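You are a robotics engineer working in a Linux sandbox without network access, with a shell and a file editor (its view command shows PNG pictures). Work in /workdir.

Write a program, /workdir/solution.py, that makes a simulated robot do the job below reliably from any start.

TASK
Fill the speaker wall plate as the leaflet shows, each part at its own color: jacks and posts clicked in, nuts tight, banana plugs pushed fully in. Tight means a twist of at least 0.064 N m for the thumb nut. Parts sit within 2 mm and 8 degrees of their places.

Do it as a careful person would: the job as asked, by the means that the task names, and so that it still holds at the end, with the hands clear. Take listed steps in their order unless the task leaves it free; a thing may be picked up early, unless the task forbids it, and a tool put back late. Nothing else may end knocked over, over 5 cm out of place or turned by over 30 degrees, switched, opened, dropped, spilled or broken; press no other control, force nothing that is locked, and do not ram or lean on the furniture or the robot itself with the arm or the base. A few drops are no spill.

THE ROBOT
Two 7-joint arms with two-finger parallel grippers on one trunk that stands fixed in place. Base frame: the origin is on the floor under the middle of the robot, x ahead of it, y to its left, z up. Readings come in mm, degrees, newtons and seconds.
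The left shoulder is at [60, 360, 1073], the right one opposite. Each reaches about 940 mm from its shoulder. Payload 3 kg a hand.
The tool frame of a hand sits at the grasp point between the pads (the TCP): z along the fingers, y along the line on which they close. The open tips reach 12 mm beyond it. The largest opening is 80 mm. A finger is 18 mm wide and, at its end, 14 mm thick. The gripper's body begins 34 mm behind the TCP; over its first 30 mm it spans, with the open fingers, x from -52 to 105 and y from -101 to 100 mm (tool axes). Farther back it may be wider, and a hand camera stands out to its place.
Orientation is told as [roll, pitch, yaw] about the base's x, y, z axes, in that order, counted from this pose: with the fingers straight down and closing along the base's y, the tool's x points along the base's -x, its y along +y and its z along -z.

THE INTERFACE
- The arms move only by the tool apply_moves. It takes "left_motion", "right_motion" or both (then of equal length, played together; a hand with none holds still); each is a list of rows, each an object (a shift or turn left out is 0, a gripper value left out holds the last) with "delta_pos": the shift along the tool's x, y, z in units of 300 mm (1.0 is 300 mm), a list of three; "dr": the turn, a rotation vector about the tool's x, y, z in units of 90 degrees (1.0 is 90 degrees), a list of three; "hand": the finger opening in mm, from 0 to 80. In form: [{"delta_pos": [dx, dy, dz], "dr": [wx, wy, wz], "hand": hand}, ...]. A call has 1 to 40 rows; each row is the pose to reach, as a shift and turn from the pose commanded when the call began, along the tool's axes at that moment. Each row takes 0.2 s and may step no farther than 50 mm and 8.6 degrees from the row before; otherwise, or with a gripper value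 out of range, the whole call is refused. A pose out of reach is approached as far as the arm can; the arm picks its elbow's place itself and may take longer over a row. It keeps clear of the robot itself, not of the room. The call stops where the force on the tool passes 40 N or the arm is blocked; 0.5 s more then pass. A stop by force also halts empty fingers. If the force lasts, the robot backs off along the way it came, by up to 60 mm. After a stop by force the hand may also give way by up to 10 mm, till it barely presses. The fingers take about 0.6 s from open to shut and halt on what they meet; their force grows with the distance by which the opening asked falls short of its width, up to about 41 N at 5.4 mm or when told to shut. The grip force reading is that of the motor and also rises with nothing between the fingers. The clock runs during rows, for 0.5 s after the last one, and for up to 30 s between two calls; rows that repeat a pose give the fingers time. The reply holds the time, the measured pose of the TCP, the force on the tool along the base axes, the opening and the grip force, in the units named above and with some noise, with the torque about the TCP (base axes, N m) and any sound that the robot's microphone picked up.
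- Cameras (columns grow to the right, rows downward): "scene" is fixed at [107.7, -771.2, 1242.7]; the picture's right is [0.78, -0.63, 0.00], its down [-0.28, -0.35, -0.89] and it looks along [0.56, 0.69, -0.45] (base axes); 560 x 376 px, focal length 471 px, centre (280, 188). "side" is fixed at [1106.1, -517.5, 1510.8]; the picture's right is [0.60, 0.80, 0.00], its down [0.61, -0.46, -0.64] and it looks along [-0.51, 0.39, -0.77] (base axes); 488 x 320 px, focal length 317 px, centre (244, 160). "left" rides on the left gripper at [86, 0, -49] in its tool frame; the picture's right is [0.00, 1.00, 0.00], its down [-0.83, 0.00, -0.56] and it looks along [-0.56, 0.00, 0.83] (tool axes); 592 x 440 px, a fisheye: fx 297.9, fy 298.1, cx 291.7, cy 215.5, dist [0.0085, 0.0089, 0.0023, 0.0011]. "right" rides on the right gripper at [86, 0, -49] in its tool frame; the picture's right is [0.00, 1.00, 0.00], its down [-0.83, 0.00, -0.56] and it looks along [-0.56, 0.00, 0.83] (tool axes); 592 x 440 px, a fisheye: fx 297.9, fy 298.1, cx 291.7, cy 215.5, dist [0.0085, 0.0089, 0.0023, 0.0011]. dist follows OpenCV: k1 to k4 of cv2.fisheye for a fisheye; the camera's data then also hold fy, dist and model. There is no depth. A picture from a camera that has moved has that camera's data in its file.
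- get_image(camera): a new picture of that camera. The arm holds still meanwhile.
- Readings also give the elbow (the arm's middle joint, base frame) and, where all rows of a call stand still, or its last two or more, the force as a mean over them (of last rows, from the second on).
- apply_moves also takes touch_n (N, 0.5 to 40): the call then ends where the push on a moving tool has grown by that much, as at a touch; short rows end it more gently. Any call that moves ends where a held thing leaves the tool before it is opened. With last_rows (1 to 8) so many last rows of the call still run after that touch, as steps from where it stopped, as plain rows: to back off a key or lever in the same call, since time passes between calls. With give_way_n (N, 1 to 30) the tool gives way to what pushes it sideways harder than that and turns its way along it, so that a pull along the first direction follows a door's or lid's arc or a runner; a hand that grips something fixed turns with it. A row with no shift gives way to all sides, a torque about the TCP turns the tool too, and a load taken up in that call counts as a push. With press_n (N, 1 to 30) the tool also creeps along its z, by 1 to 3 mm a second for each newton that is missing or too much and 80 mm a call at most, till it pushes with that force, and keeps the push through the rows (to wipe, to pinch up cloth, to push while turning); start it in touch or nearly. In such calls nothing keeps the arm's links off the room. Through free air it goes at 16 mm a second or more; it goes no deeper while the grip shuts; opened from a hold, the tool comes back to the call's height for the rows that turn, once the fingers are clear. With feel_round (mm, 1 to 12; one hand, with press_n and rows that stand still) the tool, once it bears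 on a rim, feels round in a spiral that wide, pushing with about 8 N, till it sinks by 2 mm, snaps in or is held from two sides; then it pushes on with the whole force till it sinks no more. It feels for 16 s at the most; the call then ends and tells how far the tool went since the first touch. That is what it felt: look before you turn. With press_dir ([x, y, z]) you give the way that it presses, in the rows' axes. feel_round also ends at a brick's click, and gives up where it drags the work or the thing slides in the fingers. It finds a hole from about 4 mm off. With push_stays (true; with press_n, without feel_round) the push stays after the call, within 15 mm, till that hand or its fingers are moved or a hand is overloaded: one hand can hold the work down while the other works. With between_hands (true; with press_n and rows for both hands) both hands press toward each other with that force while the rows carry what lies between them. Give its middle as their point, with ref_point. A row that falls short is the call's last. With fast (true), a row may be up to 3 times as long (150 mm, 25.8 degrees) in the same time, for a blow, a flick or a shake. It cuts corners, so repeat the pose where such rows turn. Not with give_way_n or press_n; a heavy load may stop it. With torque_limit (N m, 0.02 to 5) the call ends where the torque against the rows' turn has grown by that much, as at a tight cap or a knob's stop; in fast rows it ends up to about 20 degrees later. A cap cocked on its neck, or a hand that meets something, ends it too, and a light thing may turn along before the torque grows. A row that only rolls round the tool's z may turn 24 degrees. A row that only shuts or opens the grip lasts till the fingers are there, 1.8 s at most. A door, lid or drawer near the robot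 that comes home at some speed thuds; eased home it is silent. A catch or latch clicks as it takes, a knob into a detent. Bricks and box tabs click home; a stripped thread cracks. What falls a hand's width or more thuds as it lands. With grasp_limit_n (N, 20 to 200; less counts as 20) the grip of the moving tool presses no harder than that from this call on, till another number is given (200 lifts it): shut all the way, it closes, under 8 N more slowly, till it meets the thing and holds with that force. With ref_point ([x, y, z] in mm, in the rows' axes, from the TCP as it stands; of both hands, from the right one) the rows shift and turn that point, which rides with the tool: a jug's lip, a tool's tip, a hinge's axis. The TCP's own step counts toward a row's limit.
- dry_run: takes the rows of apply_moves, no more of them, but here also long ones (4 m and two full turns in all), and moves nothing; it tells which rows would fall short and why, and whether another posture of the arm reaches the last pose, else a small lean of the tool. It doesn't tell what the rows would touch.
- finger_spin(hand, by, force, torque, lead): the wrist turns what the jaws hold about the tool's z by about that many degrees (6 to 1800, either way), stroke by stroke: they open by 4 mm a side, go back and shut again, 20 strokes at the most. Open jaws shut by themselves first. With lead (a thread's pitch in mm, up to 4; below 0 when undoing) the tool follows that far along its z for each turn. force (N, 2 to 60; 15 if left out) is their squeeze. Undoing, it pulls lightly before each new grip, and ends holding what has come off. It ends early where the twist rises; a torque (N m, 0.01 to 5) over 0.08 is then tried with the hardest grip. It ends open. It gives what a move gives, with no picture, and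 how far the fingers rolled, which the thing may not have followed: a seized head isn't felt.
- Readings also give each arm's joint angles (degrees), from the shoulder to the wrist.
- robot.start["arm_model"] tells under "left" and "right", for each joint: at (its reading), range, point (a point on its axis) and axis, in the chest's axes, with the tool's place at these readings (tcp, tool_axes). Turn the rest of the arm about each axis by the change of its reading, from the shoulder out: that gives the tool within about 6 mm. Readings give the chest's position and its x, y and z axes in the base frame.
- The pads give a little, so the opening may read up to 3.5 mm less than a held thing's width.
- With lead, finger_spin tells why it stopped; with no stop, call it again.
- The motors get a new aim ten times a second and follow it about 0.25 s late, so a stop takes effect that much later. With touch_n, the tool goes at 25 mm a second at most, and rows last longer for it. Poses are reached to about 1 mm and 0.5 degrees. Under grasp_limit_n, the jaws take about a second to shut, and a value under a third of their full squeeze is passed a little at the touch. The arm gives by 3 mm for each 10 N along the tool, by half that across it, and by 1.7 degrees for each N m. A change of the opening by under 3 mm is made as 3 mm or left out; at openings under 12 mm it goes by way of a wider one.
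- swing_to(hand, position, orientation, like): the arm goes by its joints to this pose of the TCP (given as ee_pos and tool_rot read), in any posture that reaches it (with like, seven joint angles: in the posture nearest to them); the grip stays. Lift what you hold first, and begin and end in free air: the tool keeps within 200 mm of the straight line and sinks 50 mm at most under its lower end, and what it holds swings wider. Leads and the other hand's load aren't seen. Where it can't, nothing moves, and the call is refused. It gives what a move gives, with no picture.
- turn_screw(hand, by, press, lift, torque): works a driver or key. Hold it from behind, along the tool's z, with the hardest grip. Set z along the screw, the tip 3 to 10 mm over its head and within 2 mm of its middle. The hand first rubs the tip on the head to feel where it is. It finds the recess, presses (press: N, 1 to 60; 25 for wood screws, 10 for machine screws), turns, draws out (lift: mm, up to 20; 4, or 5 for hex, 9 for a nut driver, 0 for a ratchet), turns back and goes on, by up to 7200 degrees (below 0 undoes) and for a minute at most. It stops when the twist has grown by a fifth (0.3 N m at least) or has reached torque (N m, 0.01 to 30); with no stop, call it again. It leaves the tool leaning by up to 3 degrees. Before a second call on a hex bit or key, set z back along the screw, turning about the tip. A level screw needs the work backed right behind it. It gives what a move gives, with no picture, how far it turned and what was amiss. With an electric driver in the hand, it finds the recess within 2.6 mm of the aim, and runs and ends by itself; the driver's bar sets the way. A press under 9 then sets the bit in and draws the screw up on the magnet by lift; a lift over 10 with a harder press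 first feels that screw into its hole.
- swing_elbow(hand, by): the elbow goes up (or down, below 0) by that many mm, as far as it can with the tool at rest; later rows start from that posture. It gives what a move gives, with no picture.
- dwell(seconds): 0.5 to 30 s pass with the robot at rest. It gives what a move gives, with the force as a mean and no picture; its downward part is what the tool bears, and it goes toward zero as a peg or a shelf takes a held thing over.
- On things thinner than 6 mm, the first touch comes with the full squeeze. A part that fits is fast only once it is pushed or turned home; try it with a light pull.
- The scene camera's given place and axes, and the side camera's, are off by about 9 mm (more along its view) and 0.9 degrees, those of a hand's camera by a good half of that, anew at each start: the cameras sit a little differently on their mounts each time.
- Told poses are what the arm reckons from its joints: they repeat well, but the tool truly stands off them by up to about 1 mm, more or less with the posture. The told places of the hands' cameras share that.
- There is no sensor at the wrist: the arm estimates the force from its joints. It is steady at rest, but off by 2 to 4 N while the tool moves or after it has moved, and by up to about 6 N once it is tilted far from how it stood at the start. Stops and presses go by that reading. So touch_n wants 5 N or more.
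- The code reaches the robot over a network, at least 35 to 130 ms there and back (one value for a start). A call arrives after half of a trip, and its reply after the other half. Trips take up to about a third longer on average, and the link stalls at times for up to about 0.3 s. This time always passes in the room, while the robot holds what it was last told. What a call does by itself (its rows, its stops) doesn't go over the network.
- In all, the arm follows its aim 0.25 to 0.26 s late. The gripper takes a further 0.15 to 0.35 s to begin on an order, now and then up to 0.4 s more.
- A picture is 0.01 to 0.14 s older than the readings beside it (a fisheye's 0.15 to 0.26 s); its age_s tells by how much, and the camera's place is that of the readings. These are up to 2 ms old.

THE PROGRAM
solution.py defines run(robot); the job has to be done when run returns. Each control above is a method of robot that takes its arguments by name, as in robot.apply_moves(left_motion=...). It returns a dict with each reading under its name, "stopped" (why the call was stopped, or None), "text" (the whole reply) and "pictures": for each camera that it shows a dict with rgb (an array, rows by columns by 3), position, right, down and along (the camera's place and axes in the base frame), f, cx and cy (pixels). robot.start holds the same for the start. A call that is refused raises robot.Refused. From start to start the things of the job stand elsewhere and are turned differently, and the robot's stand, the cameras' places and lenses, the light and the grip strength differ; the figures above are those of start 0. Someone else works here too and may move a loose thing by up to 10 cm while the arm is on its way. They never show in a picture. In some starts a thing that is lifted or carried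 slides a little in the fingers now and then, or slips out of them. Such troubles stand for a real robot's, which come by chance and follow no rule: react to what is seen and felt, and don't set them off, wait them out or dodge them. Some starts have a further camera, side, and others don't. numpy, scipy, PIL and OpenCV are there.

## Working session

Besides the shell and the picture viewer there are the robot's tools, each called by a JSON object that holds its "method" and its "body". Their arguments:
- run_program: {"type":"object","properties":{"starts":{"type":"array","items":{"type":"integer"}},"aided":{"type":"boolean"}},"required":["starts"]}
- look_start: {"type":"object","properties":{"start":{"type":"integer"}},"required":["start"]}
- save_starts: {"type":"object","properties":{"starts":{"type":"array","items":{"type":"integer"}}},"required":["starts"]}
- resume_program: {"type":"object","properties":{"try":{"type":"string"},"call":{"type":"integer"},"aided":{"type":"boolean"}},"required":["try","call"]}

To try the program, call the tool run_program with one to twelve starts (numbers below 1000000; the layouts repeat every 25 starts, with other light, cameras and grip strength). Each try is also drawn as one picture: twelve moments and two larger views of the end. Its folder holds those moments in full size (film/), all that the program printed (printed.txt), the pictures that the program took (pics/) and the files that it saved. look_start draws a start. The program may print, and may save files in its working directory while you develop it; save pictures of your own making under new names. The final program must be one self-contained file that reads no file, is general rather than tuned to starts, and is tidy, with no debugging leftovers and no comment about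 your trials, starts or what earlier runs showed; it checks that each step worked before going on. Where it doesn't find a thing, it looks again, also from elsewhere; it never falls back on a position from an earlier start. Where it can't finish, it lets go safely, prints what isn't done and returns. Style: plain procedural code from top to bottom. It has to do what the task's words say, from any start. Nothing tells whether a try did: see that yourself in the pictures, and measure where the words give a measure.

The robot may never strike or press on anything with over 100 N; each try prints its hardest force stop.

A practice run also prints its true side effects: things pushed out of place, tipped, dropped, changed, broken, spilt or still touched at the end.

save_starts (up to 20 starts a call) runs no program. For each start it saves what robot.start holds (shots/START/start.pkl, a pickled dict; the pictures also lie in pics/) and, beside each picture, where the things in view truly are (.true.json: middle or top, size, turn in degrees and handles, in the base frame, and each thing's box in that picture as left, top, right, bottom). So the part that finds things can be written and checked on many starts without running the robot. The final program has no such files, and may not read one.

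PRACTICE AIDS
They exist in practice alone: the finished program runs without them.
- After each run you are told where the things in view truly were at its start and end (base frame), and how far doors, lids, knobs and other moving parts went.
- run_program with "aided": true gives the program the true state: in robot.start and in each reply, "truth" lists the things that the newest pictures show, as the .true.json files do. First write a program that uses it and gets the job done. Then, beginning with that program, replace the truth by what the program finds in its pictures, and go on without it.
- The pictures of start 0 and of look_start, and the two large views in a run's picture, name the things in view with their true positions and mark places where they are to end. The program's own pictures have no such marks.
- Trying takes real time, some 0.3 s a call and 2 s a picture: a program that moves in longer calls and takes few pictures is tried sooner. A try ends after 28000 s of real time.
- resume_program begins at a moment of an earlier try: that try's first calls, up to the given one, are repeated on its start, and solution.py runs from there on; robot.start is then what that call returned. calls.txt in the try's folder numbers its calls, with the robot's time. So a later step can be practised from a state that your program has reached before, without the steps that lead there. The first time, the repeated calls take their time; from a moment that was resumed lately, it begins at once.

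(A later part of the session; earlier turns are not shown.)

```bash
cd /workdir && cat src/50_arms.py src/55_survey.py
```

```text
# ------------------------------------------------------------------ moving the arms

CRUISE = 180  # the tool point's height over the table on its way
LOWEST_CARRY = 45  # a carried part stays this high over the table,
HEADROOM = 14  # and this far from all else
LONGEST_STRETCH = 717
TIGHTEST_FOLD = 290  # nearer to the shoulder than this, the wrist may get stuck on its way up
WIDEST_TWIST = 175
STIFFNESS = 2.0  # N for each mm that the aim lies beyond a blocked tool


class Setback(Exception):
    """A step did not work out. The message tells what was seen or felt."""


def take_readings(job, reply):
    job.sounds += re.findall("snap|pop", reply["text"].partition("heard")[2])
    for arm in job.arms:
        if arm.name + "_ee_pos" in reply:
            arm.p = np.array(reply[arm.name + "_ee_pos"], float)
            arm.R = Rotation.from_euler("xyz", reply[arm.name + "_tool_rot"], degrees=True).as_matrix() @ DOWN
            arm.opening = reply[arm.name + "_opening"]
            arm.joints = reply[arm.name + "_joint angles"]
            arm.force = np.array(reply[arm.name + "_contact_force"], float)
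            arm.torque = np.array(reply[arm.name + "_torque"], float)
    job.reply = reply if "clock" in reply and "left_ee_pos" in reply else job.reply  #D


def call(job, control, **arguments):
    reply = getattr(job.robot, control)(**arguments)
    job.calls += 1  #D
    take_readings(job, reply)
    return reply


def middle_twist(arm):
    """The middle of the range through which the wrist can twist."""
    return -math.copysign(45, arm.shoulder[1])


def twist_of(arm, p, R):
    """How far the wrist has to twist for this pose."""
    twist = heading((R[1, 1] - R[0, 0], -R[1, 0] - R[0, 1])) - heading(p - WRIST * R[:, 2] - arm.shoulder)
    return wrap(twist - middle_twist(arm)) + middle_twist(arm)


def attitude(arm, p, R):
    """The tool's lean from the vertical, and its yaw as the wrist gets to it."""
    lean = unit(cross(-Z, R[:, 2])) * angle_between(-Z, R[:, 2])
    return lean, heading(p - WRIST * R[:, 2] - arm.shoulder) + twist_of(arm, p, R)


def oriented(yaw, lean=(0, 0, 0)):
    return turn(lean) @ turn(yaw * Z) @ DOWN


def stretch(arm, p, R):
    """How far the arm is stretched out in this pose."""
    wrist = p - WRIST * R[:, 2] - arm.shoulder
    along = wrist @ R[:, 2]
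    return math.hypot(math.sqrt(max(0, wrist @ wrist - along ** 2)) - 88, along)


def cramp(arm, p, R):
    """The level shift that takes the wrist far enough from the shoulder."""
    outward = level(p - WRIST * R[:, 2] - arm.shoulder)
    return max(0, TIGHTEST_FOLD - norm(outward)) * unit(outward)


def strain(arm, p, R):
    """How awkward the pose, and the way down to it, is for the arm; infinite beyond its reach."""
    longest = max(stretch(arm, p, R), stretch(arm, p + 140 * Z, R))
    twist = twist_of(arm, p, R)
    wound = abs(twist - middle_twist(arm))
    if longest > LONGEST_STRETCH or wound > WIDEST_TWIST:
        return math.inf
    return (0.12 * max(0, longest - 680) + 2 * max(0, longest - 708) + 0.3 * norm(cramp(arm, p, R))
            + 0.015 * abs(twist) + 0.05 * max(0, wound - 125) + 0.5 * max(0, wound - 148))


def glide(arm, start, end, step=45.0):
    """Poses from start to end, turning the way round that the wrist can."""
    (lean, yaw), (last_lean, last_yaw) = attitude(arm, *start), attitude(arm, *end)
    count = math.ceil(max(norm(end[0] - start[0]) / step, (norm(last_lean - lean) + abs(last_yaw - yaw)) / 8, 0.1))
    return [(start[0] + (end[0] - start[0]) * t, oriented(yaw + (last_yaw - yaw) * t, lean + (last_lean - lean) * t))
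            for t in np.arange(1, count + 1) / count]


def rows_for(arm, path, opening=None):
    p0, R0 = arm.aim
    rows, last = [], np.zeros(3)
    for p, R in path:
        spin = turn_of(R0.T @ R)
        last = spin * (1 - 360 / norm(spin)) if norm(spin - last) > 180 else spin
        rows.append({"delta_pos": ((p - p0) @ R0 / 300).tolist(), "dr": (last / 90).tolist()})
        if opening is not None:
            rows[-1]["hand"] = float(np.clip(opening, 0, 80))
    return rows


def play(job, arm, path, opening=None, **limits):
    """Sends the tool through the poses. Tells whether it was stopped on the way."""
    for first in range(0, len(path), 30):
        piece = path[first:first + 30]
        reply = call(job, "apply_moves", **{arm.name + "_motion": rows_for(arm, piece, opening)}, **limits)
        note_move(job, arm, piece, opening, limits)  #D
        arm.parked = False
        if reply["stopped"] or "press_n" in limits or "out of reach" in reply["text"]:
            nearest = min([arm.aim, *piece], key=lambda pose: norm(pose[0] - arm.p))[1]
            arm.aim = arm.p, nearest if turn_between(nearest, arm.R) < 1.2 else arm.R
            return True
        arm.aim = piece[-1]
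    return False


def fly(job, arm, corners, opening=None, step=45.0):
    """Moves the tool through free air by way of the corners, and checks that it arrives."""
    path = []
    for start, end in zip([arm.aim, *corners], corners):
        if norm(end[0] - start[0]) > 0.5 or turn_between(end[1], start[1]) > 0.5 or end is corners[-1]:
            path += glide(arm, start, end, step) + [end]
    stopped = play(job, arm, path, opening)
    p, R = arm.aim
    off, askew = arm.p - p, turn_of(arm.R @ R.T)
    arrived = not stopped and norm(off) < 5 and norm(askew) < 2.5
    trust = 0.5 if arrived else 1
    arm.aim = p + trust * off, turn(trust * askew) @ R
    if not arrived:
        check_hold(job, arm)
        job.tangled = True
        raise Setback(f"the {arm.name} arm did not get to {np.round(corners[-1][0])}")


def obstacles(job):
    return [job.kit, *job.bulky, *job.fitted, *job.loose]


def passes(job, arm, p, R):
    """Whether the hand and the part in it are well clear of everything in this pose."""
    part = carried(arm.held, p, R)
    points = part.skin[::5] @ part.R.T + part.p
    return (points[:, 2].min() > job.kit.p[2] + LOWEST_CARRY
            and all(distance_to(thing, points).min() > HEADROOM for thing in obstacles(job))
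            and clearance(p, R, arm.opening, obstacles(job), job.kit.p[2] + LOWEST_CARRY) > HEADROOM)


def route(job, arm, p, R):
    """The corners of a way to the pose that leads over everything and keeps in front of the leaflet.

    A part is carried no higher than it has to be.
    """
    def raised(point, axes):
        return point + max(0, job.kit.p[2] + height - point[2]) * Z + cramp(arm, point, axes), axes

    def in_front(point, axes):
        return raised(point - max(0, (point - job.kit.p) @ job.kit.R[:, 0] - 120) * job.kit.R[:, 0], axes)

    p0, R0 = arm.aim
    if norm(level(p - p0)) < 25 and turn_between(R, R0) < 30:
        return [(p, R)]
    for height in range(70 if arm.held else CRUISE, CRUISE + 1, 10):
        way = [raised(p0, R0), in_front(p0, R0), in_front(p, R), raised(p, R)]
        if height == CRUISE or all(passes(job, arm, *pose) for start, end in zip(way, way[1:])
                                   for pose in glide(arm, start, end, 15)):
            return way + [(p, R)]


def travel(job, arm, p, R, opening=None):
    fly(job, arm, route(job, arm, p, R), opening, step=25 if arm.held else 45)


def can_play(job, arm, path):
    reply = job.robot.dry_run(**{arm.name + "_motion": rows_for(arm, path)})
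    job.calls += 1  #D
    if "would fall short" in reply["text"]: note(job, "dry", reply["text"][:300], np.round(arm.joints))  #D
    return "would fall short" not in reply["text"]


def can_travel(job, arm, p, R):
    """Whether the arm gets to the pose, once the other one is out of its way."""
    park(job, other(job, arm))
    corners = route(job, arm, p, R)
    return can_play(job, arm, [pose for start, end in zip([arm.aim, *corners], corners)
                               for pose in glide(arm, start, end, 200)[::-4][::-1]])


def home_in(job, arm, p, R):
    """Brings the tool to a pose close by, and corrects what the joints' friction leaves."""
    for higher in (1.5, 1, 0.5, 0):
        fly(job, arm, [(p + higher * Z, R)], step=20)
        if norm(level(arm.p - p)) < 0.4:
            break


def shift(job, arm, offset, step=20.0, opening=None, **limits):
    """Moves the tool by an offset. Tells whether it was stopped."""
    p, R = arm.aim
    return play(job, arm, glide(arm, arm.aim, (p + offset, R), step), opening, **limits)


def touch_down(job, arm, bottom, expected=-math.inf, force=6):
    """Lowers the tool till it touches, or to the height bottom. Tells whether it touched.

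    The force reading jumps at times, so a touch above the expected height has to be felt twice.
    """
    last = math.inf
    for _ in range(4):
        if not shift(job, arm, (bottom - arm.aim[0][2]) * Z, 1.5, touch_n=force):
            return False
        if arm.p[2] < expected or last - arm.p[2] < 0.8:
            break
        last = arm.p[2]
    return True


def grip(job, arm, opening, force=200):
    play(job, arm, [arm.aim], opening, grasp_limit_n=force)


def giving(arm, p, R, depth):
    """The aim that makes a tool which is blocked at p, R push straight down, depth times the arm's stiffness."""
    outward = unit(level(p - arm.shoulder))
    return p - depth * (Z + 0.3 * outward), turn(0.05 * depth * cross(Z, outward)) @ R


def push(job, arm, way, force):
    """Pushes straight down with this force on something that may yield by way, then lets up."""
    p, R = arm.aim
    full = force / STIFFNESS
    path = [giving(arm, p - max(0, depth - full) * Z, R, min(depth, full))
            for depth in np.arange(1.5, way + full + 1.5, 1.5)]
    if not play(job, arm, path + path[-1:], touch_n=force + 4):
        play(job, arm, glide(arm, arm.aim, (arm.p, R), 5))


def waiting_place(job, arm):
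    """Where the arm waits: to one side, or over the table while it holds a part."""
    side, (x, y, z) = np.sign(arm.shoulder[1]), job.kit.p
    return np.array([max(x - 130, 450), y + 150 * side, z + 230] if arm.held else [380, 490 * side, z + 260])


def swing(job, arm):
    """Takes the arm by its joints, high over the table, to its waiting place and into its plain posture."""
    p = waiting_place(job, arm)
    inward = -np.sign(arm.shoulder[1]) * heading(p - arm.shoulder)
    plain = {"like": [inward, -25, 0, 150, 0, 55, inward]}
    for posture in (plain, {}) if arm.p[2] > job.kit.p[2] + 120 else ():
        with contextlib.suppress(job.robot.Refused):
            call(job, "swing_to", hand=arm.name, position=p.tolist(), orientation=[0, 0, 0], **posture)
            break
    note(job, "swung", arm.name, np.round(arm.joints), np.round(arm.p))  #D
    arm.aim = arm.p, arm.R
    if norm(arm.p - p) > 20:
        raise Setback(f"the {arm.name} arm cannot get out of the way")


def park(job, arm):
    if not arm.parked:
        try:
            travel(job, arm, waiting_place(job, arm), oriented(0))
        except Setback:
            swing(job, arm)
        arm.parked = not arm.held


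def straighten(job, arm):
    """Brings the arm back into its plain posture if its elbow or its forearm has wandered off."""
    if abs(arm.joints[2]) > (30 if arm.parked else 50) or abs(arm.joints[4]) > (60 if arm.parked else 120):
        park(job, arm)
        swing(job, arm)


def untangle(job):
    """Brings both arms into their plain posture, an empty one first."""
    for arm in sorted(job.arms, key=lambda arm: arm.held is not None):
        park(job, arm)
        swing(job, arm)
    job.tangled = False


def other(job, arm):
    return next(each for each in job.arms if each is not arm)


def check_hold(job, arm):
    """Notices a part that has slipped out of the fingers, or has got into another hold between them."""
    held = arm.held
    if held and abs(arm.opening - held.width) > 3:
        call(job, "dwell", seconds=1.0)
        if arm.opening < 3:
            arm.held, job.stale = None, True
            job.loose.append(carried(held, arm.p, arm.R))
            raise Setback(f"the {held.kind} is no longer between the fingers")
        held.width = arm.opening
        if held.then != "move":
            held.then = "move"
            raise Setback(f"the {held.kind} has shifted between the fingers")


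# ------------------------------------------------------------------ looking over the bench

# Places for the tool, in the kit's frame: x, y, height and the wrist's twist.
PLATE_STATIONS = [(0, 0, 190, 0), (10, 0, 170, 70), (10, 0, 170, -70), (25, 0, 125, 0)]
BENCH_STATIONS = {
    "right": [(-130, -20, 150, 0), (-130, -190, 150, 0), (-130, -350, 150, 0), (-10, -350, 150, 0),
              (-10, -190, 150, 0), (100, -190, 160, -30), (100, -340, 160, 20), (110, -20, 160, -20)],
    "left": [(-130, 140, 150, 0), (-130, 300, 150, 0), (-20, 310, 150, 0), (-10, 170, 150, 0),
             (100, 130, 160, 30), (110, 300, 160, 0), (115, 230, 190, 40)],
}
BENCH = np.array([[-300, -435], [290, 400]])


def hand_body(arm):
    return body(hand_shape(arm.opening), arm.p, arm.R)


def look(job, arm):
    picture = call(job, "get_image", camera=arm.name)["pictures"][arm.name]
    view = tint(view_of(picture, arm.correction), arm.light)
    view.arm, view.screens = arm, [hand_body(each) for each in job.arms if each is arm or not each.parked]
    note_view(job, arm, picture, view)  #D
    return view


def visit(job, arm, station, opening=0):
    """Takes the arm as near to a station as it gets without strain."""
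    p = job.kit.p + job.kit.R @ station[:3]
    R = oriented(heading(p - arm.shoulder) + station[3])
    while stretch(arm, p, R) > 695:
        p = p - 5 * unit(level(p - arm.shoulder))
    park(job, other(job, arm))
    straighten(job, arm)
    fly(job, arm, [(p, R)] if arm.aim[0][2] > job.kit.p[2] + 115 else route(job, arm, p, R), opening)


def find_plate(job):
    """Finds the plate roughly: in the first pictures, else with the hands' cameras from other places."""
    patterns = {yaw: plate_pattern(yaw, 3) for yaw in range(-24, 25, 6)}
    views = [view_of(picture) for picture in job.robot.start["pictures"].values()]
    left, right = job.arms
    for arm, x, y in ((right, 450, -250), (left, 450, 250), (right, 600, -150), (left, 600, 150), (None, 0, 0)):
        score, p, yaw = max((match_plate(view, 600 * X, 450, range(680, 801, 12), patterns, 3) for view in views),
                            key=lambda match: match[0])
        note(job, "plate", score, p, yaw)  #D
        if score > 0.55:
            job.kit = body(KIT_BULK, p, turn(yaw * Z))
            return
        if arm:
            fly(job, arm, [(np.array([x, y, 1080.0]), oriented(0))], 0)
            views = [look(job, arm)]
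    raise Setback("the plate is not to be seen")


def sight_plate(job, view):
    """The pose of the plate's marks in a close view, or None."""
    yaw = heading(job.kit.R[:, 0])
    patterns = {yaw + off: plate_pattern(yaw + off, 1.5) for off in (-4, 0, 4)}
    score, p, yaw = match_plate(view, job.kit.p, 75 if job.table is None else 24,
                                job.kit.p[2] + np.arange(-42, 43, 6) * (1 if job.table is None else 0.3), patterns, 1.5)
    if score < 0.4:
        return None
    marks = fit_marks(view, body([], p, turn(yaw * Z)), screens=job.fitted)
    note(job, "sight", score, marks.match, marks.p)  #D
    return marks if marks.match > 0.55 else None


def feel_table(job, arm):
    """The table's height, from a touch on the plate between two of its holes."""
    p = job.kit.p + job.kit.R @ [0, -52, PLATE_TOP + TIP]
    travel(job, arm, p + 16 * Z, job.kit.R @ DOWN, 0)
    if not touch_down(job, arm, p[2] - 14):
        raise Setback("the fingers did not meet the plate")
    height = arm.p[2] - TIP - PLATE_TOP
    shift(job, arm, 30 * Z)
    return height


def read_colours(views, kit):
    """Which colour goes into which hole, by the marks printed beside the holes."""
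    def shade(points):
        points = kit.p + (points + PLATE_TOP * Z) @ kit.R.T
        rgb = [sample(view.rgb, project(view, points[None]))[0][in_sight(view, points)] / view.arm.light[:3]
               for view in views]
        return chroma(np.vstack(rgb)).mean(0)

    ring = 13.1 * np.array([turn(angle * Z) @ X for angle in range(0, 360, 10)])
    redness = [shade(ring + [x, y, 0]) @ [1, -0.5, -0.5] for x, y in POST_HOLES]
    shades = [shade(np.array([[x + dx, y + dy, 0] for dx in (-4, 0, 4) for dy in (-16, 16)])) for x, y in JACK_HOLES]
    hues = {GREEN: [-1, 1.6, -0.6], PURPLE: [0.4, -1.5, 1.1], BLUE: [-1.4, 0, 1.4]}
    jacks = max(itertools.permutations(hues), key=lambda order: sum(s @ hues[c] for s, c in zip(shades, order)))
    return jacks, [RED if red > np.median(redness) else BLACK for red in redness]


def measure_plate(job):
    """Looks at the plate from all sides with both hands, to place it and to correct their cameras."""
    sightings = []
    for arm in job.arms[::-1]:
        for station in PLATE_STATIONS:
            if station is PLATE_STATIONS[-1] and job.table is None and sightings:
                job.table = feel_table(job, arm)
            visit(job, arm, station)
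            view = look(job, arm)
            marks = sight_plate(job, view)
            if marks:
                sightings.append((arm.name, view, marks))
                job.kit, corrections = calibrate(sightings, job.table)
        views = [corrected(view, corrections[name]) for name, view, _ in sightings if name == arm.name]
        if len(views) < 2 or job.table is None:
            raise Setback(f"the {arm.name} camera did not make out the plate")
        arm.light = np.median([balance(view, job.kit) for view in views], 0)
    for arm in job.arms:
        arm.correction = corrections[arm.name]
        note(job, "calibrated", arm.name, job.kit.p, heading(job.kit.R[:, 0]), arm.correction, arm.light)  #D
    return [tint(corrected(view, view.arm.correction), view.arm.light) for _, view, _ in sightings]


def scenery(job, without=None, near=None):
    """Everything on the table, or of the parts only those near a place."""
    parts = [part for part in job.fitted + job.loose
             if part is not without and (near is None or norm(part.p - near) < 110)]
    return [body(FIXTURES + MARKS + OPENINGS + RACK_HOLES + RACK_TOPS, job.kit.p, job.kit.R), *job.bulky, *parts]


def wanted(job):
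    return sorted({(goal.kind, goal.colour) for goal in job.goals})


def survey(job, views=()):
    """Looks over the whole bench, each time from other places, and lists the loose parts anew."""
    views = list(views)
    aside = job.chance.uniform(-1, 1, 4) * [20, 45, 10, 35] - [20, 0, 0, 0] if job.surveys or job.doubt else 0
    for arm in job.arms:
        for station in BENCH_STATIONS[arm.name] + ([] if views[:1] and not job.surveys else PLATE_STATIONS[1:2]):
            visit(job, arm, np.add(station, aside))
            views.append(look(job, arm))
    job.edges, job.bulky = surroundings(views, job.kit)
    wider = 100 if job.surveys else 0
    low, high = np.maximum(job.edges[0] - 5, BENCH[0] - wider), np.minimum(job.edges[1] + 5, BENCH[1])
    job.loose = []
    job.loose = detect(views, job.kit, scenery(job), low, high, wanted(job))
    job.surveys, job.stale = job.surveys + 1, False
    note_parts(job, "survey", job.loose)  #D


def find_again(job, part, views):
    """The part as close views show it. If it is not where it was, the list of loose parts is put right."""
    middle = ((middle_of(part) - job.kit.p) @ job.kit.R)[:2]
    job.loose = [each for each in job.loose if each is not part]
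    missed = [option.part for option in job.failures]
    for half, kinds in ((16, [(part.kind, part.colour)]), (125, wanted(job))):
        found = detect(views, job.kit, scenery(job, near=part.p), middle - half, middle + half, kinds, missed)
        found = [each for each in found if each.share + each.match > 0.65
                 and all(distance_to(known, middle_of(each)[None])[0] > 4 for known in job.loose + job.fitted)]
        note_parts(job, "again", found)  #D
        job.loose += found
        if found and half < 20:
            return found[0]
    raise Setback(f"the {part.kind} is not where it was")
```

```bash
cd /workdir && cat src/60_plan.py src/70_handle.py
```

```text
# ------------------------------------------------------------------ planning grasps

STEEPEST_FIT = 21  # how far the tool may lean while it puts a part in
DETOUR = 32  # the cost of laying a part down on the way, in the scale on which holds are compared


def pad_reach(R, direction):
    """How far the pads of a tool so turned reach beyond the tool point in this direction."""
    x, _, z = direction @ R
    return PAD * abs(x) + max(TIP * z, -6.5 * z)


def skew_of(part, R):
    """How far the tool's closing line is from being square to the part."""
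    closing = np.abs(R[:, 1] @ part.R)
    return math.degrees(math.acos(min(1, max(closing[:2]) if part.kind == "jack" else norm(closing[:2]))))


def tool_turns(job, part):
    """The ways to turn the tool over a part, each with its skew."""
    axis = part.R[:, 2]
    standing = abs(axis[2]) > 0.9
    facing = heading(part.R[:, 0] if standing and (part.kind == "jack" or axis[2] ** 2 > 0.99) else axis)
    rolls = (0, -10, 10) if standing and part.kind != "jack" and not is_racked(job.kit, part) else (0,)
    for swing, lean, roll in itertools.product(range(0, 360, 15 if standing else 10), range(-40, 41, 8), rolls):
        R = turn((facing + swing) * Z) @ turn(lean * Y) @ turn(roll * X) @ DOWN
        yield R, skew_of(part, R)


def lowest(R, floor):
    """How low the tool point may be over the floor."""
    return floor + 2.2 + pad_reach(R, -Z) + 29 * abs(R[2, 1])


def square_holds(job, part, floor):
    """Holds across the part's axis: the style, how ill it suits the part, and the tool's pose.

    By the "top", the part can be put in or stood up. By the "foot", it can be handed over.
    """
    kind, axis = KINDS[part.kind], part.R[:, 2]
    for R, across in tool_turns(job, part):
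        slant = angle_between(-R[:, 2], axis)
        if slant < 45 and across < (6 if part.kind == "jack" else 18):
            style, p = "top", part.p + axis * (kind.neck + pad_reach(R, -axis))
        elif slant > 78 and across < 7 and R[:, 0] @ axis < 0.1:
            style, p = "foot", part.p + axis * (kind.waist - pad_reach(R, axis))
        else:
            continue
        yield style, across, p + max(0, lowest(R, floor) - p[2]) * Z, R


def rough_hold(part, floor, R, across, aside, higher):
    """A hold in which a part can only be laid down elsewhere."""
    p = level(middle_of(part) + aside * unit(level(R[:, 0]))) + (lowest(R, floor) + higher) * Z
    return "anyhow", min(across, 90 - across) + abs(aside) + higher, p, R


def rough_holds(job, part, floor):
    heights = (0, 5, 9.8) if part.kind == "jack" else (0,)
    for R, across in tool_turns(job, part) if abs(part.R[2, 2]) < 0.9 else ():
        for aside, higher in itertools.product((0, -3.5, 3.5, -7, 7, -12, 12), heights):
            yield rough_hold(part, floor, R, across, aside, higher)


def odd_holds(job, part, floor):
    """Rough holds drawn at random, for a part so hemmed in that the others find no room."""
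    for yaw, lean, roll, aside, higher in job.chance.uniform([0, -45, -15, -22, 0], [360, 45, 15, 22, 9], (9000, 5)):
        R = turn(yaw * Z) @ turn(lean * Y) @ turn(roll * X) @ DOWN
        yield rough_hold(part, floor, R, skew_of(part, R), aside, higher)


def between_pads(part, p, R, overlap):
    """The tool point that centres the fingers on the part, its width there, and the width to pass over.

    The pads count as gripping what their tips pass by the overlap.
    """
    x, y, z = ((part.skin @ part.R.T + part.p - p) @ R).T
    gripped = (np.abs(x) < PAD - 0.5) & (z < TIP - overlap)
    if gripped.sum() < 12:
        return None
    middle = (y[gripped].max() + y[gripped].min()) / 2
    passed = (np.abs(x) < PAD + 1.5) & (z < TIP + 0.9)
    return p + middle * R[:, 1], np.ptp(y[gripped]), 2 * np.abs(y[passed] - middle).max()


def placings(arm, held, p, R, yaws):
    """The tool's poses that bring the held part to p, R or turned by one of the yaws; the easiest first."""
    options = []
    for yaw in yaws:
        tool = turn(yaw * Z) @ R @ held.R.T
        options.append(Record(p=p - tool @ held.p, R=tool, yaw=yaw, cost=strain(arm, p - tool @ held.p, tool)))
    return sorted((option for option in options if option.cost < math.inf), key=lambda option: option.cost)


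def seatings(job, arm, held, seat):
    return placings(arm, held, seat, job.kit.R, (0, 180) if held.kind == "jack" else range(0, 360, 20))


def seat_of(kit, goal):
    return kit.p + kit.R @ [*goal.hole, PLATE_TOP + KINDS[goal.kind].seat]


def open_goals(job, part):
    return [goal for goal in job.goals if (goal.kind, goal.colour) == (part.kind, part.colour)]


def fitting_cost(job, arm, held):
    """How hard it is for the arm to put the part, held so, into one of its holes."""
    return min((option.cost for goal in open_goals(job, held)
                for option in seatings(job, arm, held, seat_of(job.kit, goal))[:1]), default=math.inf)


def in_hand(part, p, R, wide=False):
    """The part's pose in the tool's frame once the pads have squared it. A wide jack is held across its long side."""
    held = relative(part, p, R)
    axis = unit(held.R[:, 2] * [1, 0, 1])
    return placed(held, held.p * [1, 0, 1], axes_from(Y if wide else cross(Y, axis), axis))


def sequel(job, arm, part, style, p, R, known):
    """What can follow on this hold: "fit", "hand over" or "move", and how much work that is."""
    kind = KINDS[part.kind]
    if style == "top":
        wide = part.kind == "jack" and abs(R[:, 1] @ part.R[:, 0]) > 0.7
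        held = in_hand(part, p, R, wide)
        slant = angle_between(-Z, held.R[:, 2])
        key = arm.name, wide, round(held.R[0, 2], 1)
        if key not in known:
            known[key] = fitting_cost(job, arm, held) if slant < STEEPEST_FIT else math.inf
        if known[key] < math.inf:
            return "fit", known[key] + 0.45 * slant + wide
        if 0 not in kind.tilts:
            return "move", math.inf
        if held.R[0, 2] > -0.5:  # it can be stood up without the hand's camera meeting the table
            return "move", 25 + 0.1 * slant
    if style == "foot":
        taker = other(job, arm)
        if taker.name not in known:
            known[taker.name] = fitting_cost(job, taker, placed(part, (kind.neck + TIP) * Z, DOWN))
        if known[taker.name] < math.inf:
            return "hand over", 10 + known[taker.name]
    return "move", DETOUR


def options_for(job, part, arms, holds):
    """The holds on a part that the arms can reach, each with its cost if nothing is in the way."""
    under = ground(job.kit, middle_of(part))
    on_kit = part.p[2] - overhang(part.solids, part.R[2]) > job.kit.p[2] + under - 3
    known = {}
    for style, skew, p, R in holds(job, part, job.kit.p[2] + under * on_kit):
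        for arm in arms:
            cost = strain(arm, p, R)
            if cost < math.inf:
                then, work = sequel(job, arm, part, style, p, R, known)
                cost += work + 0.5 * skew + 0.1 * angle_between(-Z, R[:, 2]) + job.doubt * job.chance.random()
                cost += 200 * max(0, 0.8 - part.share - part.match) + 0.01 * turn_between(R, arm.R)
                yield Record(arm=arm, part=part, style=style, then=then, p=p, R=R, cost=cost, opening=None)


def with_room(job, option, least):
    """The option with the opening that suits the room around the part, and the cost of a tight fit; or None."""
    centred = between_pads(option.part, option.p, option.R, 3.5 if option.style == "anyhow" else 2)
    if not centred or centred[2] > 70:
        return None
    p, width, passed = centred
    things = [job.kit] + [part for part in job.fitted + job.loose if part is not option.part]
    fits = []
    for margin, cost in ((2, 6), (3.5, 2), (6, 0)):
        room = clearance(p, option.R, passed + 2 * margin, things, job.kit.p[2])
        if room < least:
            break
        fits.append((cost + 2.5 * max(0, 2.5 - room) + 6 * max(0, -room), passed + 2 * margin))
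    if not fits:
        return None
    cost, opening = min(fits)
    room = min(clearance(p + higher * Z, option.R, opening, job.bulky, 0) for higher in (0, 50, 140))
    if room < -14:
        return None
    cost += option.cost + 0.5 * max(0, 8 - room) + 4 * max(0, -room)
    if option.style == "anyhow":
        cost += 15 * np.clip(passed - width - 0.7, 0, 5)  # the pads meet the part with their rims
    cost += 12 * sum(norm(p - tried.p) < 3 and turn_between(option.R, tried.R) < 15 for tried in job.failures)
    return Record(**{**vars(option), "p": p, "width": width, "opening": opening, "cost": cost, "room": room})


def ranked_options(job, parts, arms):
    """The ways in which one of the arms has room to take one of the parts, the easiest first."""
    queue, numbers = [], itertools.count()
    for holds, dearest, least_room in ((square_holds, DETOUR, 0), (rough_holds, 2 * DETOUR, 0), (odd_holds, math.inf, -7)):
        queue += [(option.cost, next(numbers), option) for part in parts
                  for option in options_for(job, part, arms, holds)]
        heapq.heapify(queue)
        while queue and queue[0][0] < dearest:
            option = heapq.heappop(queue)[2]
            if option.opening:
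                yield option
            elif option := with_room(job, option, least_room):
                heapq.heappush(queue, (option.cost, next(numbers), option))


def first_in_reach(job, options):
    """The first of the options whose pose its arm gets to, or None. Skips the like of those that it doesn't."""
    refused = []
    for option in options:
        if all(option.arm is not each.arm or turn_between(option.R, each.R) > 12 or norm(option.p - each.p) > 8
               for each in refused):
            if can_travel(job, option.arm, option.p, option.R):
                return option
            refused.append(option)
        if len(refused) > 60:
            break
    return None


def free_spots(job):
    """Places on the bare table in front of the kit that both arms reach; those with room and far from the edge first."""
    grid = level_grid(job.kit.p + job.kit.R @ [-140, 30, 0], 60, 240, 12, job.kit.R).reshape(-1, 3)
    local = (grid - job.kit.p) @ job.kit.R
    room = np.min([distance_to(thing, grid + 5 * Z) for thing in scenery(job)]
                  + [(local[:, 0] - job.edges[0][0]) / 1.8], 0)
    reach = np.array([max(stretch(arm, point, DOWN) for arm in job.arms) for point in grid])
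    merit = np.minimum(room, 60) - 0.5 * np.maximum(reach - 670, 0) - 0.01 * reach
    return grid[np.argsort(-merit - job.doubt * job.chance.random(len(grid)))]


# ------------------------------------------------------------------ taking parts up and laying them down

def lift(job, arm, height, opening=None):
    fly(job, arm, [(arm.aim[0] + height * Z, arm.aim[1])], opening, step=15)


def reach_for(job, arm, p, step=4.0):
    """Moves the open fingers around a part. They stop at a touch, and then go back."""
    start = arm.aim
    if shift(job, arm, p - start[0], step, touch_n=8) and norm(arm.p - p) > 1.5:
        short = norm(arm.p - p)
        fly(job, arm, [start])
        raise Setback(f"the {arm.name} hand met something {short:.0f} mm before its aim")


def close_on(job, arm, part, style, width, then):
    """Shuts the fingers, first gently, and checks that they hold something of this width."""
    opened = arm.opening
    grip(job, arm, 0, 20)
    found = arm.opening
    if found < 5 or abs(found - width) > (8 if style == "anyhow" else 3.3):
        grip(job, arm, opened)
        raise Setback(f"the fingers closed to {found:.0f} mm on a {part.kind} of {width:.0f} mm")
    if style == "anyhow":
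        arm.held = relative(part, arm.p, arm.R)
    else:
        grip(job, arm, 0)
        arm.held = in_hand(part, arm.p, arm.R, part.kind == "jack" and found > (18.8 if style == "top" else 15.4))
    vars(arm.held).update(style=style, width=arm.opening, then=then, lay=arm.R @ arm.held.R)


def let_go(job, arm):
    grip(job, arm, arm.opening + 8)
    arm.held = None


def take(job, parts):
    """Picks up whichever of the parts is easiest to get at, after a close look at it."""
    option = first_in_reach(job, ranked_options(job, parts, job.arms))
    note_option(job, option)  #D
    if not option:
        job.stale = True
        raise Setback(f"there is no way to take hold of the {parts[0].kind}")
    arm, views = option.arm, []
    for height in (135, 65):
        travel(job, arm, option.p + height * Z, option.R, option.opening)
        views.append(look(job, arm))
    part = find_again(job, option.part, views)
    option = first_in_reach(job, ranked_options(job, [part], [arm]))
    note_option(job, option)  #D
    if not option:
        raise Setback(f"the {arm.name} hand finds no hold on the {part.kind}")
    travel(job, arm, option.p + 30 * Z, option.R, option.opening)
    job.failures.append(option)
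    reach_for(job, arm, option.p)
    close_on(job, arm, part, option.style, option.width, option.then)
    job.failures.pop()
    job.loose = [each for each in job.loose if each is not part]
    lift(job, arm, 45)
    check_hold(job, arm)


def sight_held(job, holder, view):
    """Corrects the held part's pose in the fingers by a view of it."""
    check_hold(job, holder)
    sideways = 0.4 if view.arm is holder else 0.8
    part = carried(holder.held, holder.p, holder.R)
    fits = [settle(placed(part, part.p + slide * holder.R[:, 2], part.R), [view], (0.4, sideways, 0.6, 0.2, 1.3, 0.2),
                   (6, 4, 3, 2, 1.5), frame=holder.R) for slide in (0, 2.5, 5)]
    seen = max(fits, key=lambda fit: fit.match - np.abs((fit.p - part.p) @ holder.R) @ [0.06, 0, 0.02])
    note(job, "fits", [(round(fit.match, 2), np.round((fit.p - part.p) @ holder.R, 1)) for fit in fits])  #D
    note_held(job, holder, view, seen)  #D
    holder.held = relative(seen, holder.p, holder.R)


def hand_over(job, giver):
    """Shows the held part's top to the other hand, which takes it from there."""
    taker, kind = other(job, giver), KINDS[giver.held.kind]
    slant = angle_between(-Z, giver.held.R[:, 2])
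    side, rise = np.sign(taker.shoulder[1]) * Y, math.radians(90 - slant / 2)
    up = side * math.cos(rise) + Z * math.sin(rise)
    tallest = max([job.kit.p[2] + 55] + [part.p[2] + overhang(part.solids, -Z) for part in job.fitted])
    place = np.array([max(job.kit.p[0] - 130, 400), 0, tallest + 40 + 0.7 * max(0, slant - 90)])
    park(job, taker)
    straighten(job, taker)
    travel(job, giver, place, axes_from(-up, up * [1, 1, -1]))
    part = carried(giver.held, giver.p, giver.R)
    width = 2 * max(solid.half[1] for solid in part.solids if solid.centre[2] + solid.half[2] > kind.neck)
    roomy_place = np.array([max(place[0], 540), 130 * side[1], job.kit.p[2] + 200])  # for the wrist to lean over
    travel(job, taker, roomy_place, oriented(0), width + 14)
    fly(job, taker, [(p, axes_from(-X, -up)) for p in (roomy_place, part.p + (kind.neck + TIP + 55) * up)])
    sight_held(job, giver, look(job, taker))
    part = carried(giver.held, giver.p, giver.R)
    up = part.R[:, 2]
    p, R = part.p + (kind.neck + TIP) * up, axes_from(-X, -up)
    fly(job, taker, [(p + 20 * up, R)])
    try:
        reach_for(job, taker, p, 3)
        close_on(job, taker, part, "top", width, "fit")
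    except Setback:
        fly(job, taker, [(p + 55 * up, R)])
        raise
    let_go(job, giver)
    fly(job, giver, [(giver.aim[0] - 55 * giver.aim[1][:, 2], giver.aim[1])], step=20)
    park(job, giver)
    check_hold(job, taker)
    note(job, "handed", np.round(taker.joints))  #D


def resting_places(job, held):
    """Where and how the held part can be left, the best first: its origin, its axes and the yaws to choose from."""
    any_yaw = range(0, 360, 20)
    ways, places = [], []
    if held.style == "top":
        ways.append((EYE, any_yaw))
        if 0 not in KINDS[held.kind].tilts:
            places = [(p, EYE, any_yaw) for p in rack_places(job.kit, held.kind)
                      if all(norm(part.p - p) > 25 for part in job.loose)]
    if abs(held.lay[2, 2]) < 0.9:
        ways.append((held.lay, np.arange(-30, 31, 15) - heading(held.lay[:, 2])))
    spots = free_spots(job)[:60]
    return places + [(spot + overhang(held.solids, R[2]) * Z, R, yaws)
                     for R, yaws in ways + [(held.lay, any_yaw)] for spot in spots]


def set_down(job, arm):
    """Leaves the held part where there is room to take it up in a better way."""
    held = arm.held
    options = (option for p, R, yaws in resting_places(job, held) for option in placings(arm, held, p, R, yaws)[:3]
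               if clearance(option.p + 2 * Z, option.R, arm.opening + 8, obstacles(job), job.kit.p[2]) > 0
               and can_travel(job, arm, option.p, option.R))
    option = next(options, None)
    if not option:
        raise Setback(f"there is no room to set the {held.kind} down")
    travel(job, arm, option.p + 25 * Z, option.R)
    check_hold(job, arm)
    part = carried(held, option.p, option.R)
    if is_racked(job.kit, part):
        if lower_into(job, arm, part.p, part.R, 19, 10) > 10:
            raise Setback(f"the {held.kind} does not go into its rack")
    else:
        touch_down(job, arm, option.p[2] - 7, option.p[2] + 3)
    part = carried(held, arm.p, arm.R)
    part.share = part.match = 1
    let_go(job, arm)
    job.loose.append(part)
    lift(job, arm, 45)
```

```bash
cd /workdir && cat src/80_fit.py src/90_run.py; cat build.py
```

```text
# ------------------------------------------------------------------ putting parts in

TIGHT = 0.064  # N m
TIGHT_MARGIN = 0.05  # the reading is noisy, so a nut's twists have to pass TIGHT by this much in all


def sight_kit(job, arm, view):
    """The kit's pose as this arm reckons it in its present posture."""
    screens = job.fitted + ([carried(arm.held, arm.p, arm.R)] if arm.held else [])
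    marks = fit_marks(view, job.kit, (5, 3, 2, 1.5), (1.5, 1.5, 0.4, 0.05, 0.05, 0.15), screens)
    note(job, "marks %.2f" % marks.match, marks.p - job.kit.p, turn_of(marks.R @ job.kit.R.T))  #D
    if marks.match < 0.3:
        job.lost_plate = True
        raise Setback("the plate's marks are not where they were")
    return marks


def lower_into(job, arm, seat, R, entry, inside):
    """Lowers the held part to the pose seat, R, feeling for the opening if need be. Gives how high it stays."""
    def descend():
        touch_down(job, arm, seated[2] - 6, seated[2] + inside)
        check_hold(job, arm)

    def height():
        return (arm.p + arm.R @ arm.held.p - seat)[2]

    tool = R @ arm.held.R.T
    seated = seat - tool @ arm.held.p
    home_in(job, arm, seated + (entry + 2.5) * Z, tool)
    descend()
    note(job, "lowered %.1f" % height(), level(arm.p + arm.R @ arm.held.p - seat))  #D
    if height() > inside:
        play(job, arm, [arm.aim] * 3, press_n=6, feel_round=3, press_dir=(-Z @ arm.aim[1]).tolist())
        descend()
        note(job, "felt %.1f" % height(), level(arm.p + arm.R @ arm.held.p - seat))  #D
    return height()


def roomy(job, arm, options, opening):
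    """The first of the tool's poses that leaves room around the hand and that the arm can get to."""
    return next((option for option in sorted(options, key=lambda option: option.cost)
                 if clearance(option.p, option.R, opening, obstacles(job), job.kit.p[2]) > 0
                 and can_travel(job, arm, option.p, option.R)), None)


def new_goal(kind, colour, hole, part=None):
    return Record(kind=kind, colour=colour, hole=hole, part=part, found_empty=False, clicked=False)


def note_in(job, goal):
    goal.part = part_at(goal.kind, goal.colour, seat_of(job.kit, goal), job.kit.R)
    job.fitted.append(goal.part)


def note_out(job, goal):
    job.fitted = [part for part in job.fitted if part is not goal.part]
    goal.part = None


def note_missing(job, goal):
    note_out(job, goal)
    goal.found_empty = job.stale = True


def put_in(job, arm):
    """Puts the held part into one of its holes, pushes it home if the hold allows, and lets go."""
    name, kind = arm.held.kind, KINDS[arm.held.kind]
    options = [Record(goal=goal, p=option.p + kind.rest * Z, R=option.R, yaw=option.yaw,
                      cost=option.cost + job.doubt * job.chance.random())
               for goal in open_goals(job, arm.held) for option in seatings(job, arm, arm.held, seat_of(job.kit, goal))]
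    option = roomy(job, arm, options, arm.opening + 4)
    if not option:
        arm.held.then = "move"
        raise Setback(f"the {name} cannot be put in as it is held")
    goal = job.working = option.goal
    goal.found_empty = False
    travel(job, arm, option.p + (kind.entry + 18) * Z, option.R)
    view = look(job, arm)
    sight_held(job, arm, view)
    kit = sight_kit(job, arm, view)
    R = turn((option.yaw + heading(kit.R[:, 0])) * Z)
    height = lower_into(job, arm, seat_of(kit, goal), R, kind.entry, kind.inside)
    if height > kind.inside:
        raise Setback(f"the {name} stays {height:.0f} mm above its place")
    if name == "post":
        click(job, arm, name, kind.rest + 1, 22)
        goal.clicked = True
    if name == "plug":
        check_posts(job)
    let_go(job, arm)
    note_in(job, goal)
    lift(job, arm, 28)


def click(job, arm, name, way, force):
    """Pushes down, harder if need be, till a snap is heard."""
    for more in (0, 5):
        heard = len(job.sounds)
        push(job, arm, way, force + more)
        if job.sounds[heard:][-1:] == ["snap"]:
            return
    raise Setback(f"the {name} did not click")


def post_is_loose(job):
    return job.sounds[-1:] == ["pop"]


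def check_posts(job):
    if post_is_loose(job):
        raise Setback("a post was heard to come loose")


# ------------------------------------------------------------------ making parts fast

def hover_over(job, goal, height, opening, bound_for=()):
    """Takes a hand upright over a hole, if it can be one that also reaches the places that it is bound for.

    Gives the arm, and the tool point at this height over the seat.
    """
    def effort(arm):
        return 3 * arm.parked + sum(min(100, strain(arm, q, oriented(heading(q - arm.shoulder)))) for q in [p, *bound_for])

    p = seat_of(job.kit, goal) + height * Z
    for arm in sorted(job.arms, key=effort):
        poses = [oriented(heading(job.kit.R[:, 0]) + yaw) for yaw in range(0, 360, 15)]
        options = [Record(p=p, R=R, cost=strain(arm, p, R) + 0.02 * turn_between(R, arm.R)) for R in poses]
        option = roomy(job, arm, [option for option in options if option.cost < math.inf], opening)
        if option:
            travel(job, arm, p + 25 * Z, option.R, opening)
            return arm, seat_of(sight_kit(job, arm, look(job, arm)), goal) + height * Z
    raise Setback(f"neither hand gets to the {goal.kind}")


def feel_top(job, goal):
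    """Touches the part's top with shut finger tips. Gives the arm, its aim at the seated top, and the excess."""
    kind = KINDS[goal.kind]
    arm, p = hover_over(job, goal, overhang(goal.part.solids, -Z) + TIP + kind.rest + 1.5, 0)
    p = p - (kind.rest + 1.5) * Z
    home_in(job, arm, p + (kind.entry + 5) * Z, arm.aim[1])
    touch_down(job, arm, p[2] - 6, p[2] + kind.rest + 1.5, 5)
    excess = arm.p[2] - p[2]
    note(job, "top of", goal.kind, "%.1f" % excess)  #D
    if not -2.5 < excess < kind.entry - 3:
        note_missing(job, goal)
        raise Setback(f"the top of the {goal.kind} is {excess:.0f} mm from where it belongs")
    return arm, p, excess


def rolling(p, R, angle, step):
    """Poses that turn the tool about its own axis; angles above 0 tighten."""
    count = math.ceil(abs(angle) / step + 1e-6)
    return [(p, R @ turn(angle * i / count * Z)) for i in range(count + 1)]


def rub_down(job, arm, p, height):
    """Spins the nut on with shut finger tips that rest lightly on it. Gives the height that they end at.

    Rubbing it bears far less on the post than a grip that is a little off its axis would.
    """
    above, on = p + (height + 4) * Z, p + (height - 1.4) * Z
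    for sweep in (240, 180, 120):
        back = rolling(above, arm.aim[1], twist_of(arm, *arm.aim) - middle_twist(arm) - sweep / 2, 23)
        forth = rolling(on, back[-1][1], sweep, 23)
        path = back[:1] + back + forth[:1] + forth + forth[-1:]
        if can_play(job, arm, path):
            play(job, arm, path, 0)
            note(job, "rubbed %.1f" % (arm.p[2] - p[2]), level(arm.p - p))  #D
            return arm.p[2] - p[2]
    raise Setback(f"the {arm.name} wrist cannot roll over the nut")


def run_down(job, arm, p, height):
    """Rubs the nut down its thread till it sinks no more. Gives the height that it ends at."""
    heights = [math.inf, math.inf, height]
    for _ in range(15):
        heights.append(rub_down(job, arm, p, heights[-1]))
        check_posts(job)
        if heights[-4] - heights[-1] < 0.4 or (heights[-1] < 0.5 and heights[-2] - heights[-1] < 0.15):
            break
    return heights[-1]


def twist_nut(job, arm, p, start, force):
    """Gives the nut a short turn between the finger tips, from the wrist's twist start on.

    Gives the twist with which it resisted, and the tool point that centres the fingers on it better.
    """
    def torque():
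        call(job, "dwell", seconds=1.0)
        return arm.torque[2]

    R = oriented(heading(p - arm.shoulder) + start)
    home_in(job, arm, p, R)
    free, heard = arm.force, len(job.sounds)
    grip(job, arm, 0, force)
    if arm.opening < 13:
        grip(job, arm, 25)
        note_missing(job, job.working)
        raise Setback("there is no nut between the fingers")
    relief = np.clip((arm.force - free) @ R[:, 1] / 6, -0.7, 0.7) * R[:, 1]
    play(job, arm, rolling(arm.aim[0] + relief, arm.aim[1], 16, 3))
    turning = torque()
    grip(job, arm, 25)
    twist = turning - torque()
    note(job, "twist %.2f" % twist, start, force, level(arm.p - p), relief, job.sounds[heard:])  #D
    check_posts(job)
    return 0 if job.sounds[heard:] else twist, p + relief  # a post that pops and snaps back spoils the reading


def tighten(job, goal):
    """Runs the nut down its thread, and twists it till it resists hard enough.

    The pads get a purchase on the nut only where they meet its ridges, so each grip is taken at another angle.
    """
    arm, p, excess = feel_top(job, goal)
    surplus = 0
    for force, first in ((20, 0), (26, 4), (32, 2), (32, 5)):
        excess = run_down(job, arm, p, excess)
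        lift(job, arm, 6)
        play(job, arm, rolling(*arm.aim, twist_of(arm, *arm.aim) - first, 23), 25)
        hold = p + (excess - 4.2) * Z
        for start in range(first, 30, 8):
            twist, hold = twist_nut(job, arm, hold, start, force)
            surplus += max(0, twist - TIGHT)
            if surplus > TIGHT_MARGIN:
                lift(job, arm, 25)
                return
        lift(job, arm, 12)
    raise Setback("the nut does not come tight")


def stack_at(job, hole):
    """The parts in and over one of the plate's holes, from the bottom up."""
    return [part for part in job.fitted if norm(((part.p - job.kit.p) @ job.kit.R)[:2] - hole) < 5]


def click_post(job, hole):
    """Takes the post in this hole by its collar, raises it a little and pushes it home."""
    stack = stack_at(job, hole)
    job.fitted = [part for part in job.fitted if all(part is not each for each in stack)]
    try:
        arm, p = hover_over(job, new_goal("post", None, hole), TIP + 2.8, 26)
    finally:
        job.fitted += stack
    reach_for(job, arm, p)
    grip(job, arm, 0, 20)
    grip(job, arm, 0)
    try:
        lift(job, arm, 6)
        shift(job, arm, -10 * Z, 1.5, touch_n=6)
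        click(job, arm, "post", 3, 22)
    finally:
        grip(job, arm, 26)
    lift(job, arm, 60)


def press_home(job, goal):
    """Feels whether the part is down as far as it goes, and pushes it there if it is not."""
    arm, p, excess = feel_top(job, goal)
    allowed = 1.2 + (KINDS["post"].rest if goal.kind == "post" else 0)
    if goal.kind == "jack" and excess > 2:
        click(job, arm, goal.kind, excess, 24)
    elif excess > allowed:
        push(job, arm, excess, 12)
    excess = arm.p[2] - p[2]
    note(job, "pressed to %.1f" % excess)  #D
    lift(job, arm, 20)
    if excess > allowed + 0.8:
        raise Setback(f"the {goal.kind} stays {excess:.0f} mm above its place")


def fasten(job, goal):
    """Finishes what a part needs once it is in its hole."""
    job.working = goal
    if goal.kind == "nut":
        tighten(job, goal)
    elif not goal.clicked:
        press_home(job, goal)
        if goal.kind == "post":
            click_post(job, goal.hole)
    check_posts(job)
    job.goals = [each for each in job.goals if each is not goal]


def unplug(job, goal):
    arm, p = hover_over(job, goal, KINDS["plug"].neck + TIP, 24, rack_places(job.kit, "plug"))
    reach_for(job, arm, p)
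    close_on(job, arm, placed(goal.part, p - (KINDS["plug"].neck + TIP) * Z, job.kit.R), "top", 12.4, "move")
    note_out(job, goal)
    lift(job, arm, 45)


def mend_post(job):
    """Clicks a post in again, unless it snaps back once the hands are off it. A plug has to come out for that."""
    goal = job.working
    for arm in job.arms:
        park(job, arm)
    if post_is_loose(job) and goal.kind == "plug" and goal.part:
        unplug(job, goal)
    elif post_is_loose(job):
        if job.goals[0].kind == "plug":  # the grip may turn the nut
            job.goals.insert(0, new_goal("nut", goal.colour, goal.hole, stack_at(job, goal.hole)[-1]))
        click_post(job, goal.hole)


# ------------------------------------------------------------------ the job

PATIENCE = 36  # how many steps one part may take


def new_job(robot):
    arms = [Record(name=name, held=None, parked=False, correction=np.zeros(6), light=np.array([1.0, 1, 1, 0, 0, 0]),
                   shoulder=np.add(robot.start["chest position"], robot.start["arm_model"][name]["point"][0]))
            for name in ("left", "right")]
    job = Record(robot=robot, arms=arms, sounds=[], kit=None, table=None, edges=None, bulky=[], loose=[], fitted=[],
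                 goals=None, working=None, lost_plate=True, stale=True, tangled=False, surveys=0, failures=[], doubt=0,
                 chance=np.random.default_rng(0))
    job.calls, job.reply = 0, robot.start  #D
    take_readings(job, robot.start)
    for arm in arms:
        arm.aim = arm.p, arm.R
    return job


def get_bearings(job):
    """Finds the plate, reads off what goes where, and looks for the parts."""
    find_plate(job)
    views = measure_plate(job)
    job.lost_plate = False
    if job.goals is None:
        jacks, poles = read_colours(views, job.kit)
        places = {"jack": zip(jacks, JACK_HOLES), "bushing": zip([WHITE] * 4, POST_HOLES)}
        job.goals = [new_goal(kind, colour, hole)
                     for kind in KINDS for colour, hole in places.get(kind, zip(poles, POST_HOLES))]
        note(job, "colours", jacks, poles)  #D
    survey(job, views)


def due_parts(job):
    return [part for part in job.loose if part.kind == job.goals[0].kind and open_goals(job, part)]


def next_step(job):
    """Does the one thing that is due now."""
    if job.tangled and job.kit:
        untangle(job)
    holder = next((arm for arm in job.arms if arm.held), None)
    if holder:
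        check_hold(job, holder)
        then = "move" if post_is_loose(job) or job.lost_plate else holder.held.then
        return {"fit": put_in, "hand over": hand_over, "move": set_down}[then](job, holder)
    if job.lost_plate:
        return get_bearings(job)
    for arm in job.arms:
        straighten(job, arm)
    if post_is_loose(job):
        return mend_post(job)
    for part in due_parts(job):
        for goal in open_goals(job, part):
            if norm(level(part.p - seat_of(job.kit, goal))) < 6 and not goal.part and not goal.found_empty:
                job.loose = [each for each in job.loose if each is not part]
                note_in(job, goal)  # it may have fallen into its hole, which a touch will tell
    for goal in job.goals:
        if goal.part:
            return fasten(job, goal)
    if due_parts(job) and not job.stale:
        return take(job, due_parts(job))
    survey(job)
    if not due_parts(job):
        due = [goal for goal in job.goals if goal.kind == job.goals[0].kind]
        goal = due[job.surveys % len(due)]
        note_in(job, goal)  # it may sit in its hole unseen
        raise Setback(f"no loose {NAMES[goal.colour]} {goal.kind} is to be seen")


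def clear_hands(job):
    for arm in job.arms:
        for step in ([set_down] if arm.held else []) + [park]:
            try:
                step(job, arm)
            except (Setback, job.robot.Refused) as setback:
                print(setback)


def run(robot):
    job = new_job(robot)
    job = restored(job)  #D
    steps, setbacks, fewest = 0, 0, math.inf
    while job.goals != [] and steps < PATIENCE:
        steps += 1
        note_step(job)  #D
        try:
            next_step(job)
        except (Setback, robot.Refused) as setback:
            print(setback)
            note(job, "SETBACK", setback)  #D
            setbacks += 1
            job.tangled |= setbacks % 4 == 0
            for arm in job.arms:
                if arm.held and setbacks % 3 == 0:
                    arm.held.then = "move"
        if job.goals is not None and len(job.goals) < fewest:
            steps, setbacks, fewest = 0, 0, len(job.goals)
        job.doubt = 3 * setbacks + max(0, steps - 7)
    if job.kit:
        clear_hands(job)
    if job.goals is None:
        print("Not done: the plate could not be measured.")
    for goal in job.goals or ():
        print(f"Not done: the {NAMES[goal.colour]} {goal.kind} at {goal.hole}.")
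    note_end(job)  #D
"""build.py [final | dev [state.pkl] [stop-expression]]"""
import sys,glob,re,zlib,base64
mode=sys.argv[1] if len(sys.argv)>1 else 'dev'
text=''.join(open(f).read() for f in sorted(glob.glob('/workdir/src/*.py')))
if mode=='final':
    text=''.join(l for l in text.splitlines(True) if not l.rstrip().endswith('#D'))
else:
    text+=open('/workdir/dev/debug.py').read()
    for a in sys.argv[2:]:
        if a.endswith('.pkl'): text+='\nSTATE=%r\n'%base64.b64encode(zlib.compress(open(a,'rb').read())).decode()
        elif a.endswith('.py'): text+='\n'+open(a).read()
        elif a.isdigit(): text+='\nLIMIT=%s\nUNTIL=%d\n'%(a,__import__('time').time()+int(a)+200)
        else: text+='\nSTOP=%r\n'%a
compile(text,'solution.py','exec')
open('/workdir/solution.py','w').write(text)
print(mode,len(text.splitlines()),'lines')
```

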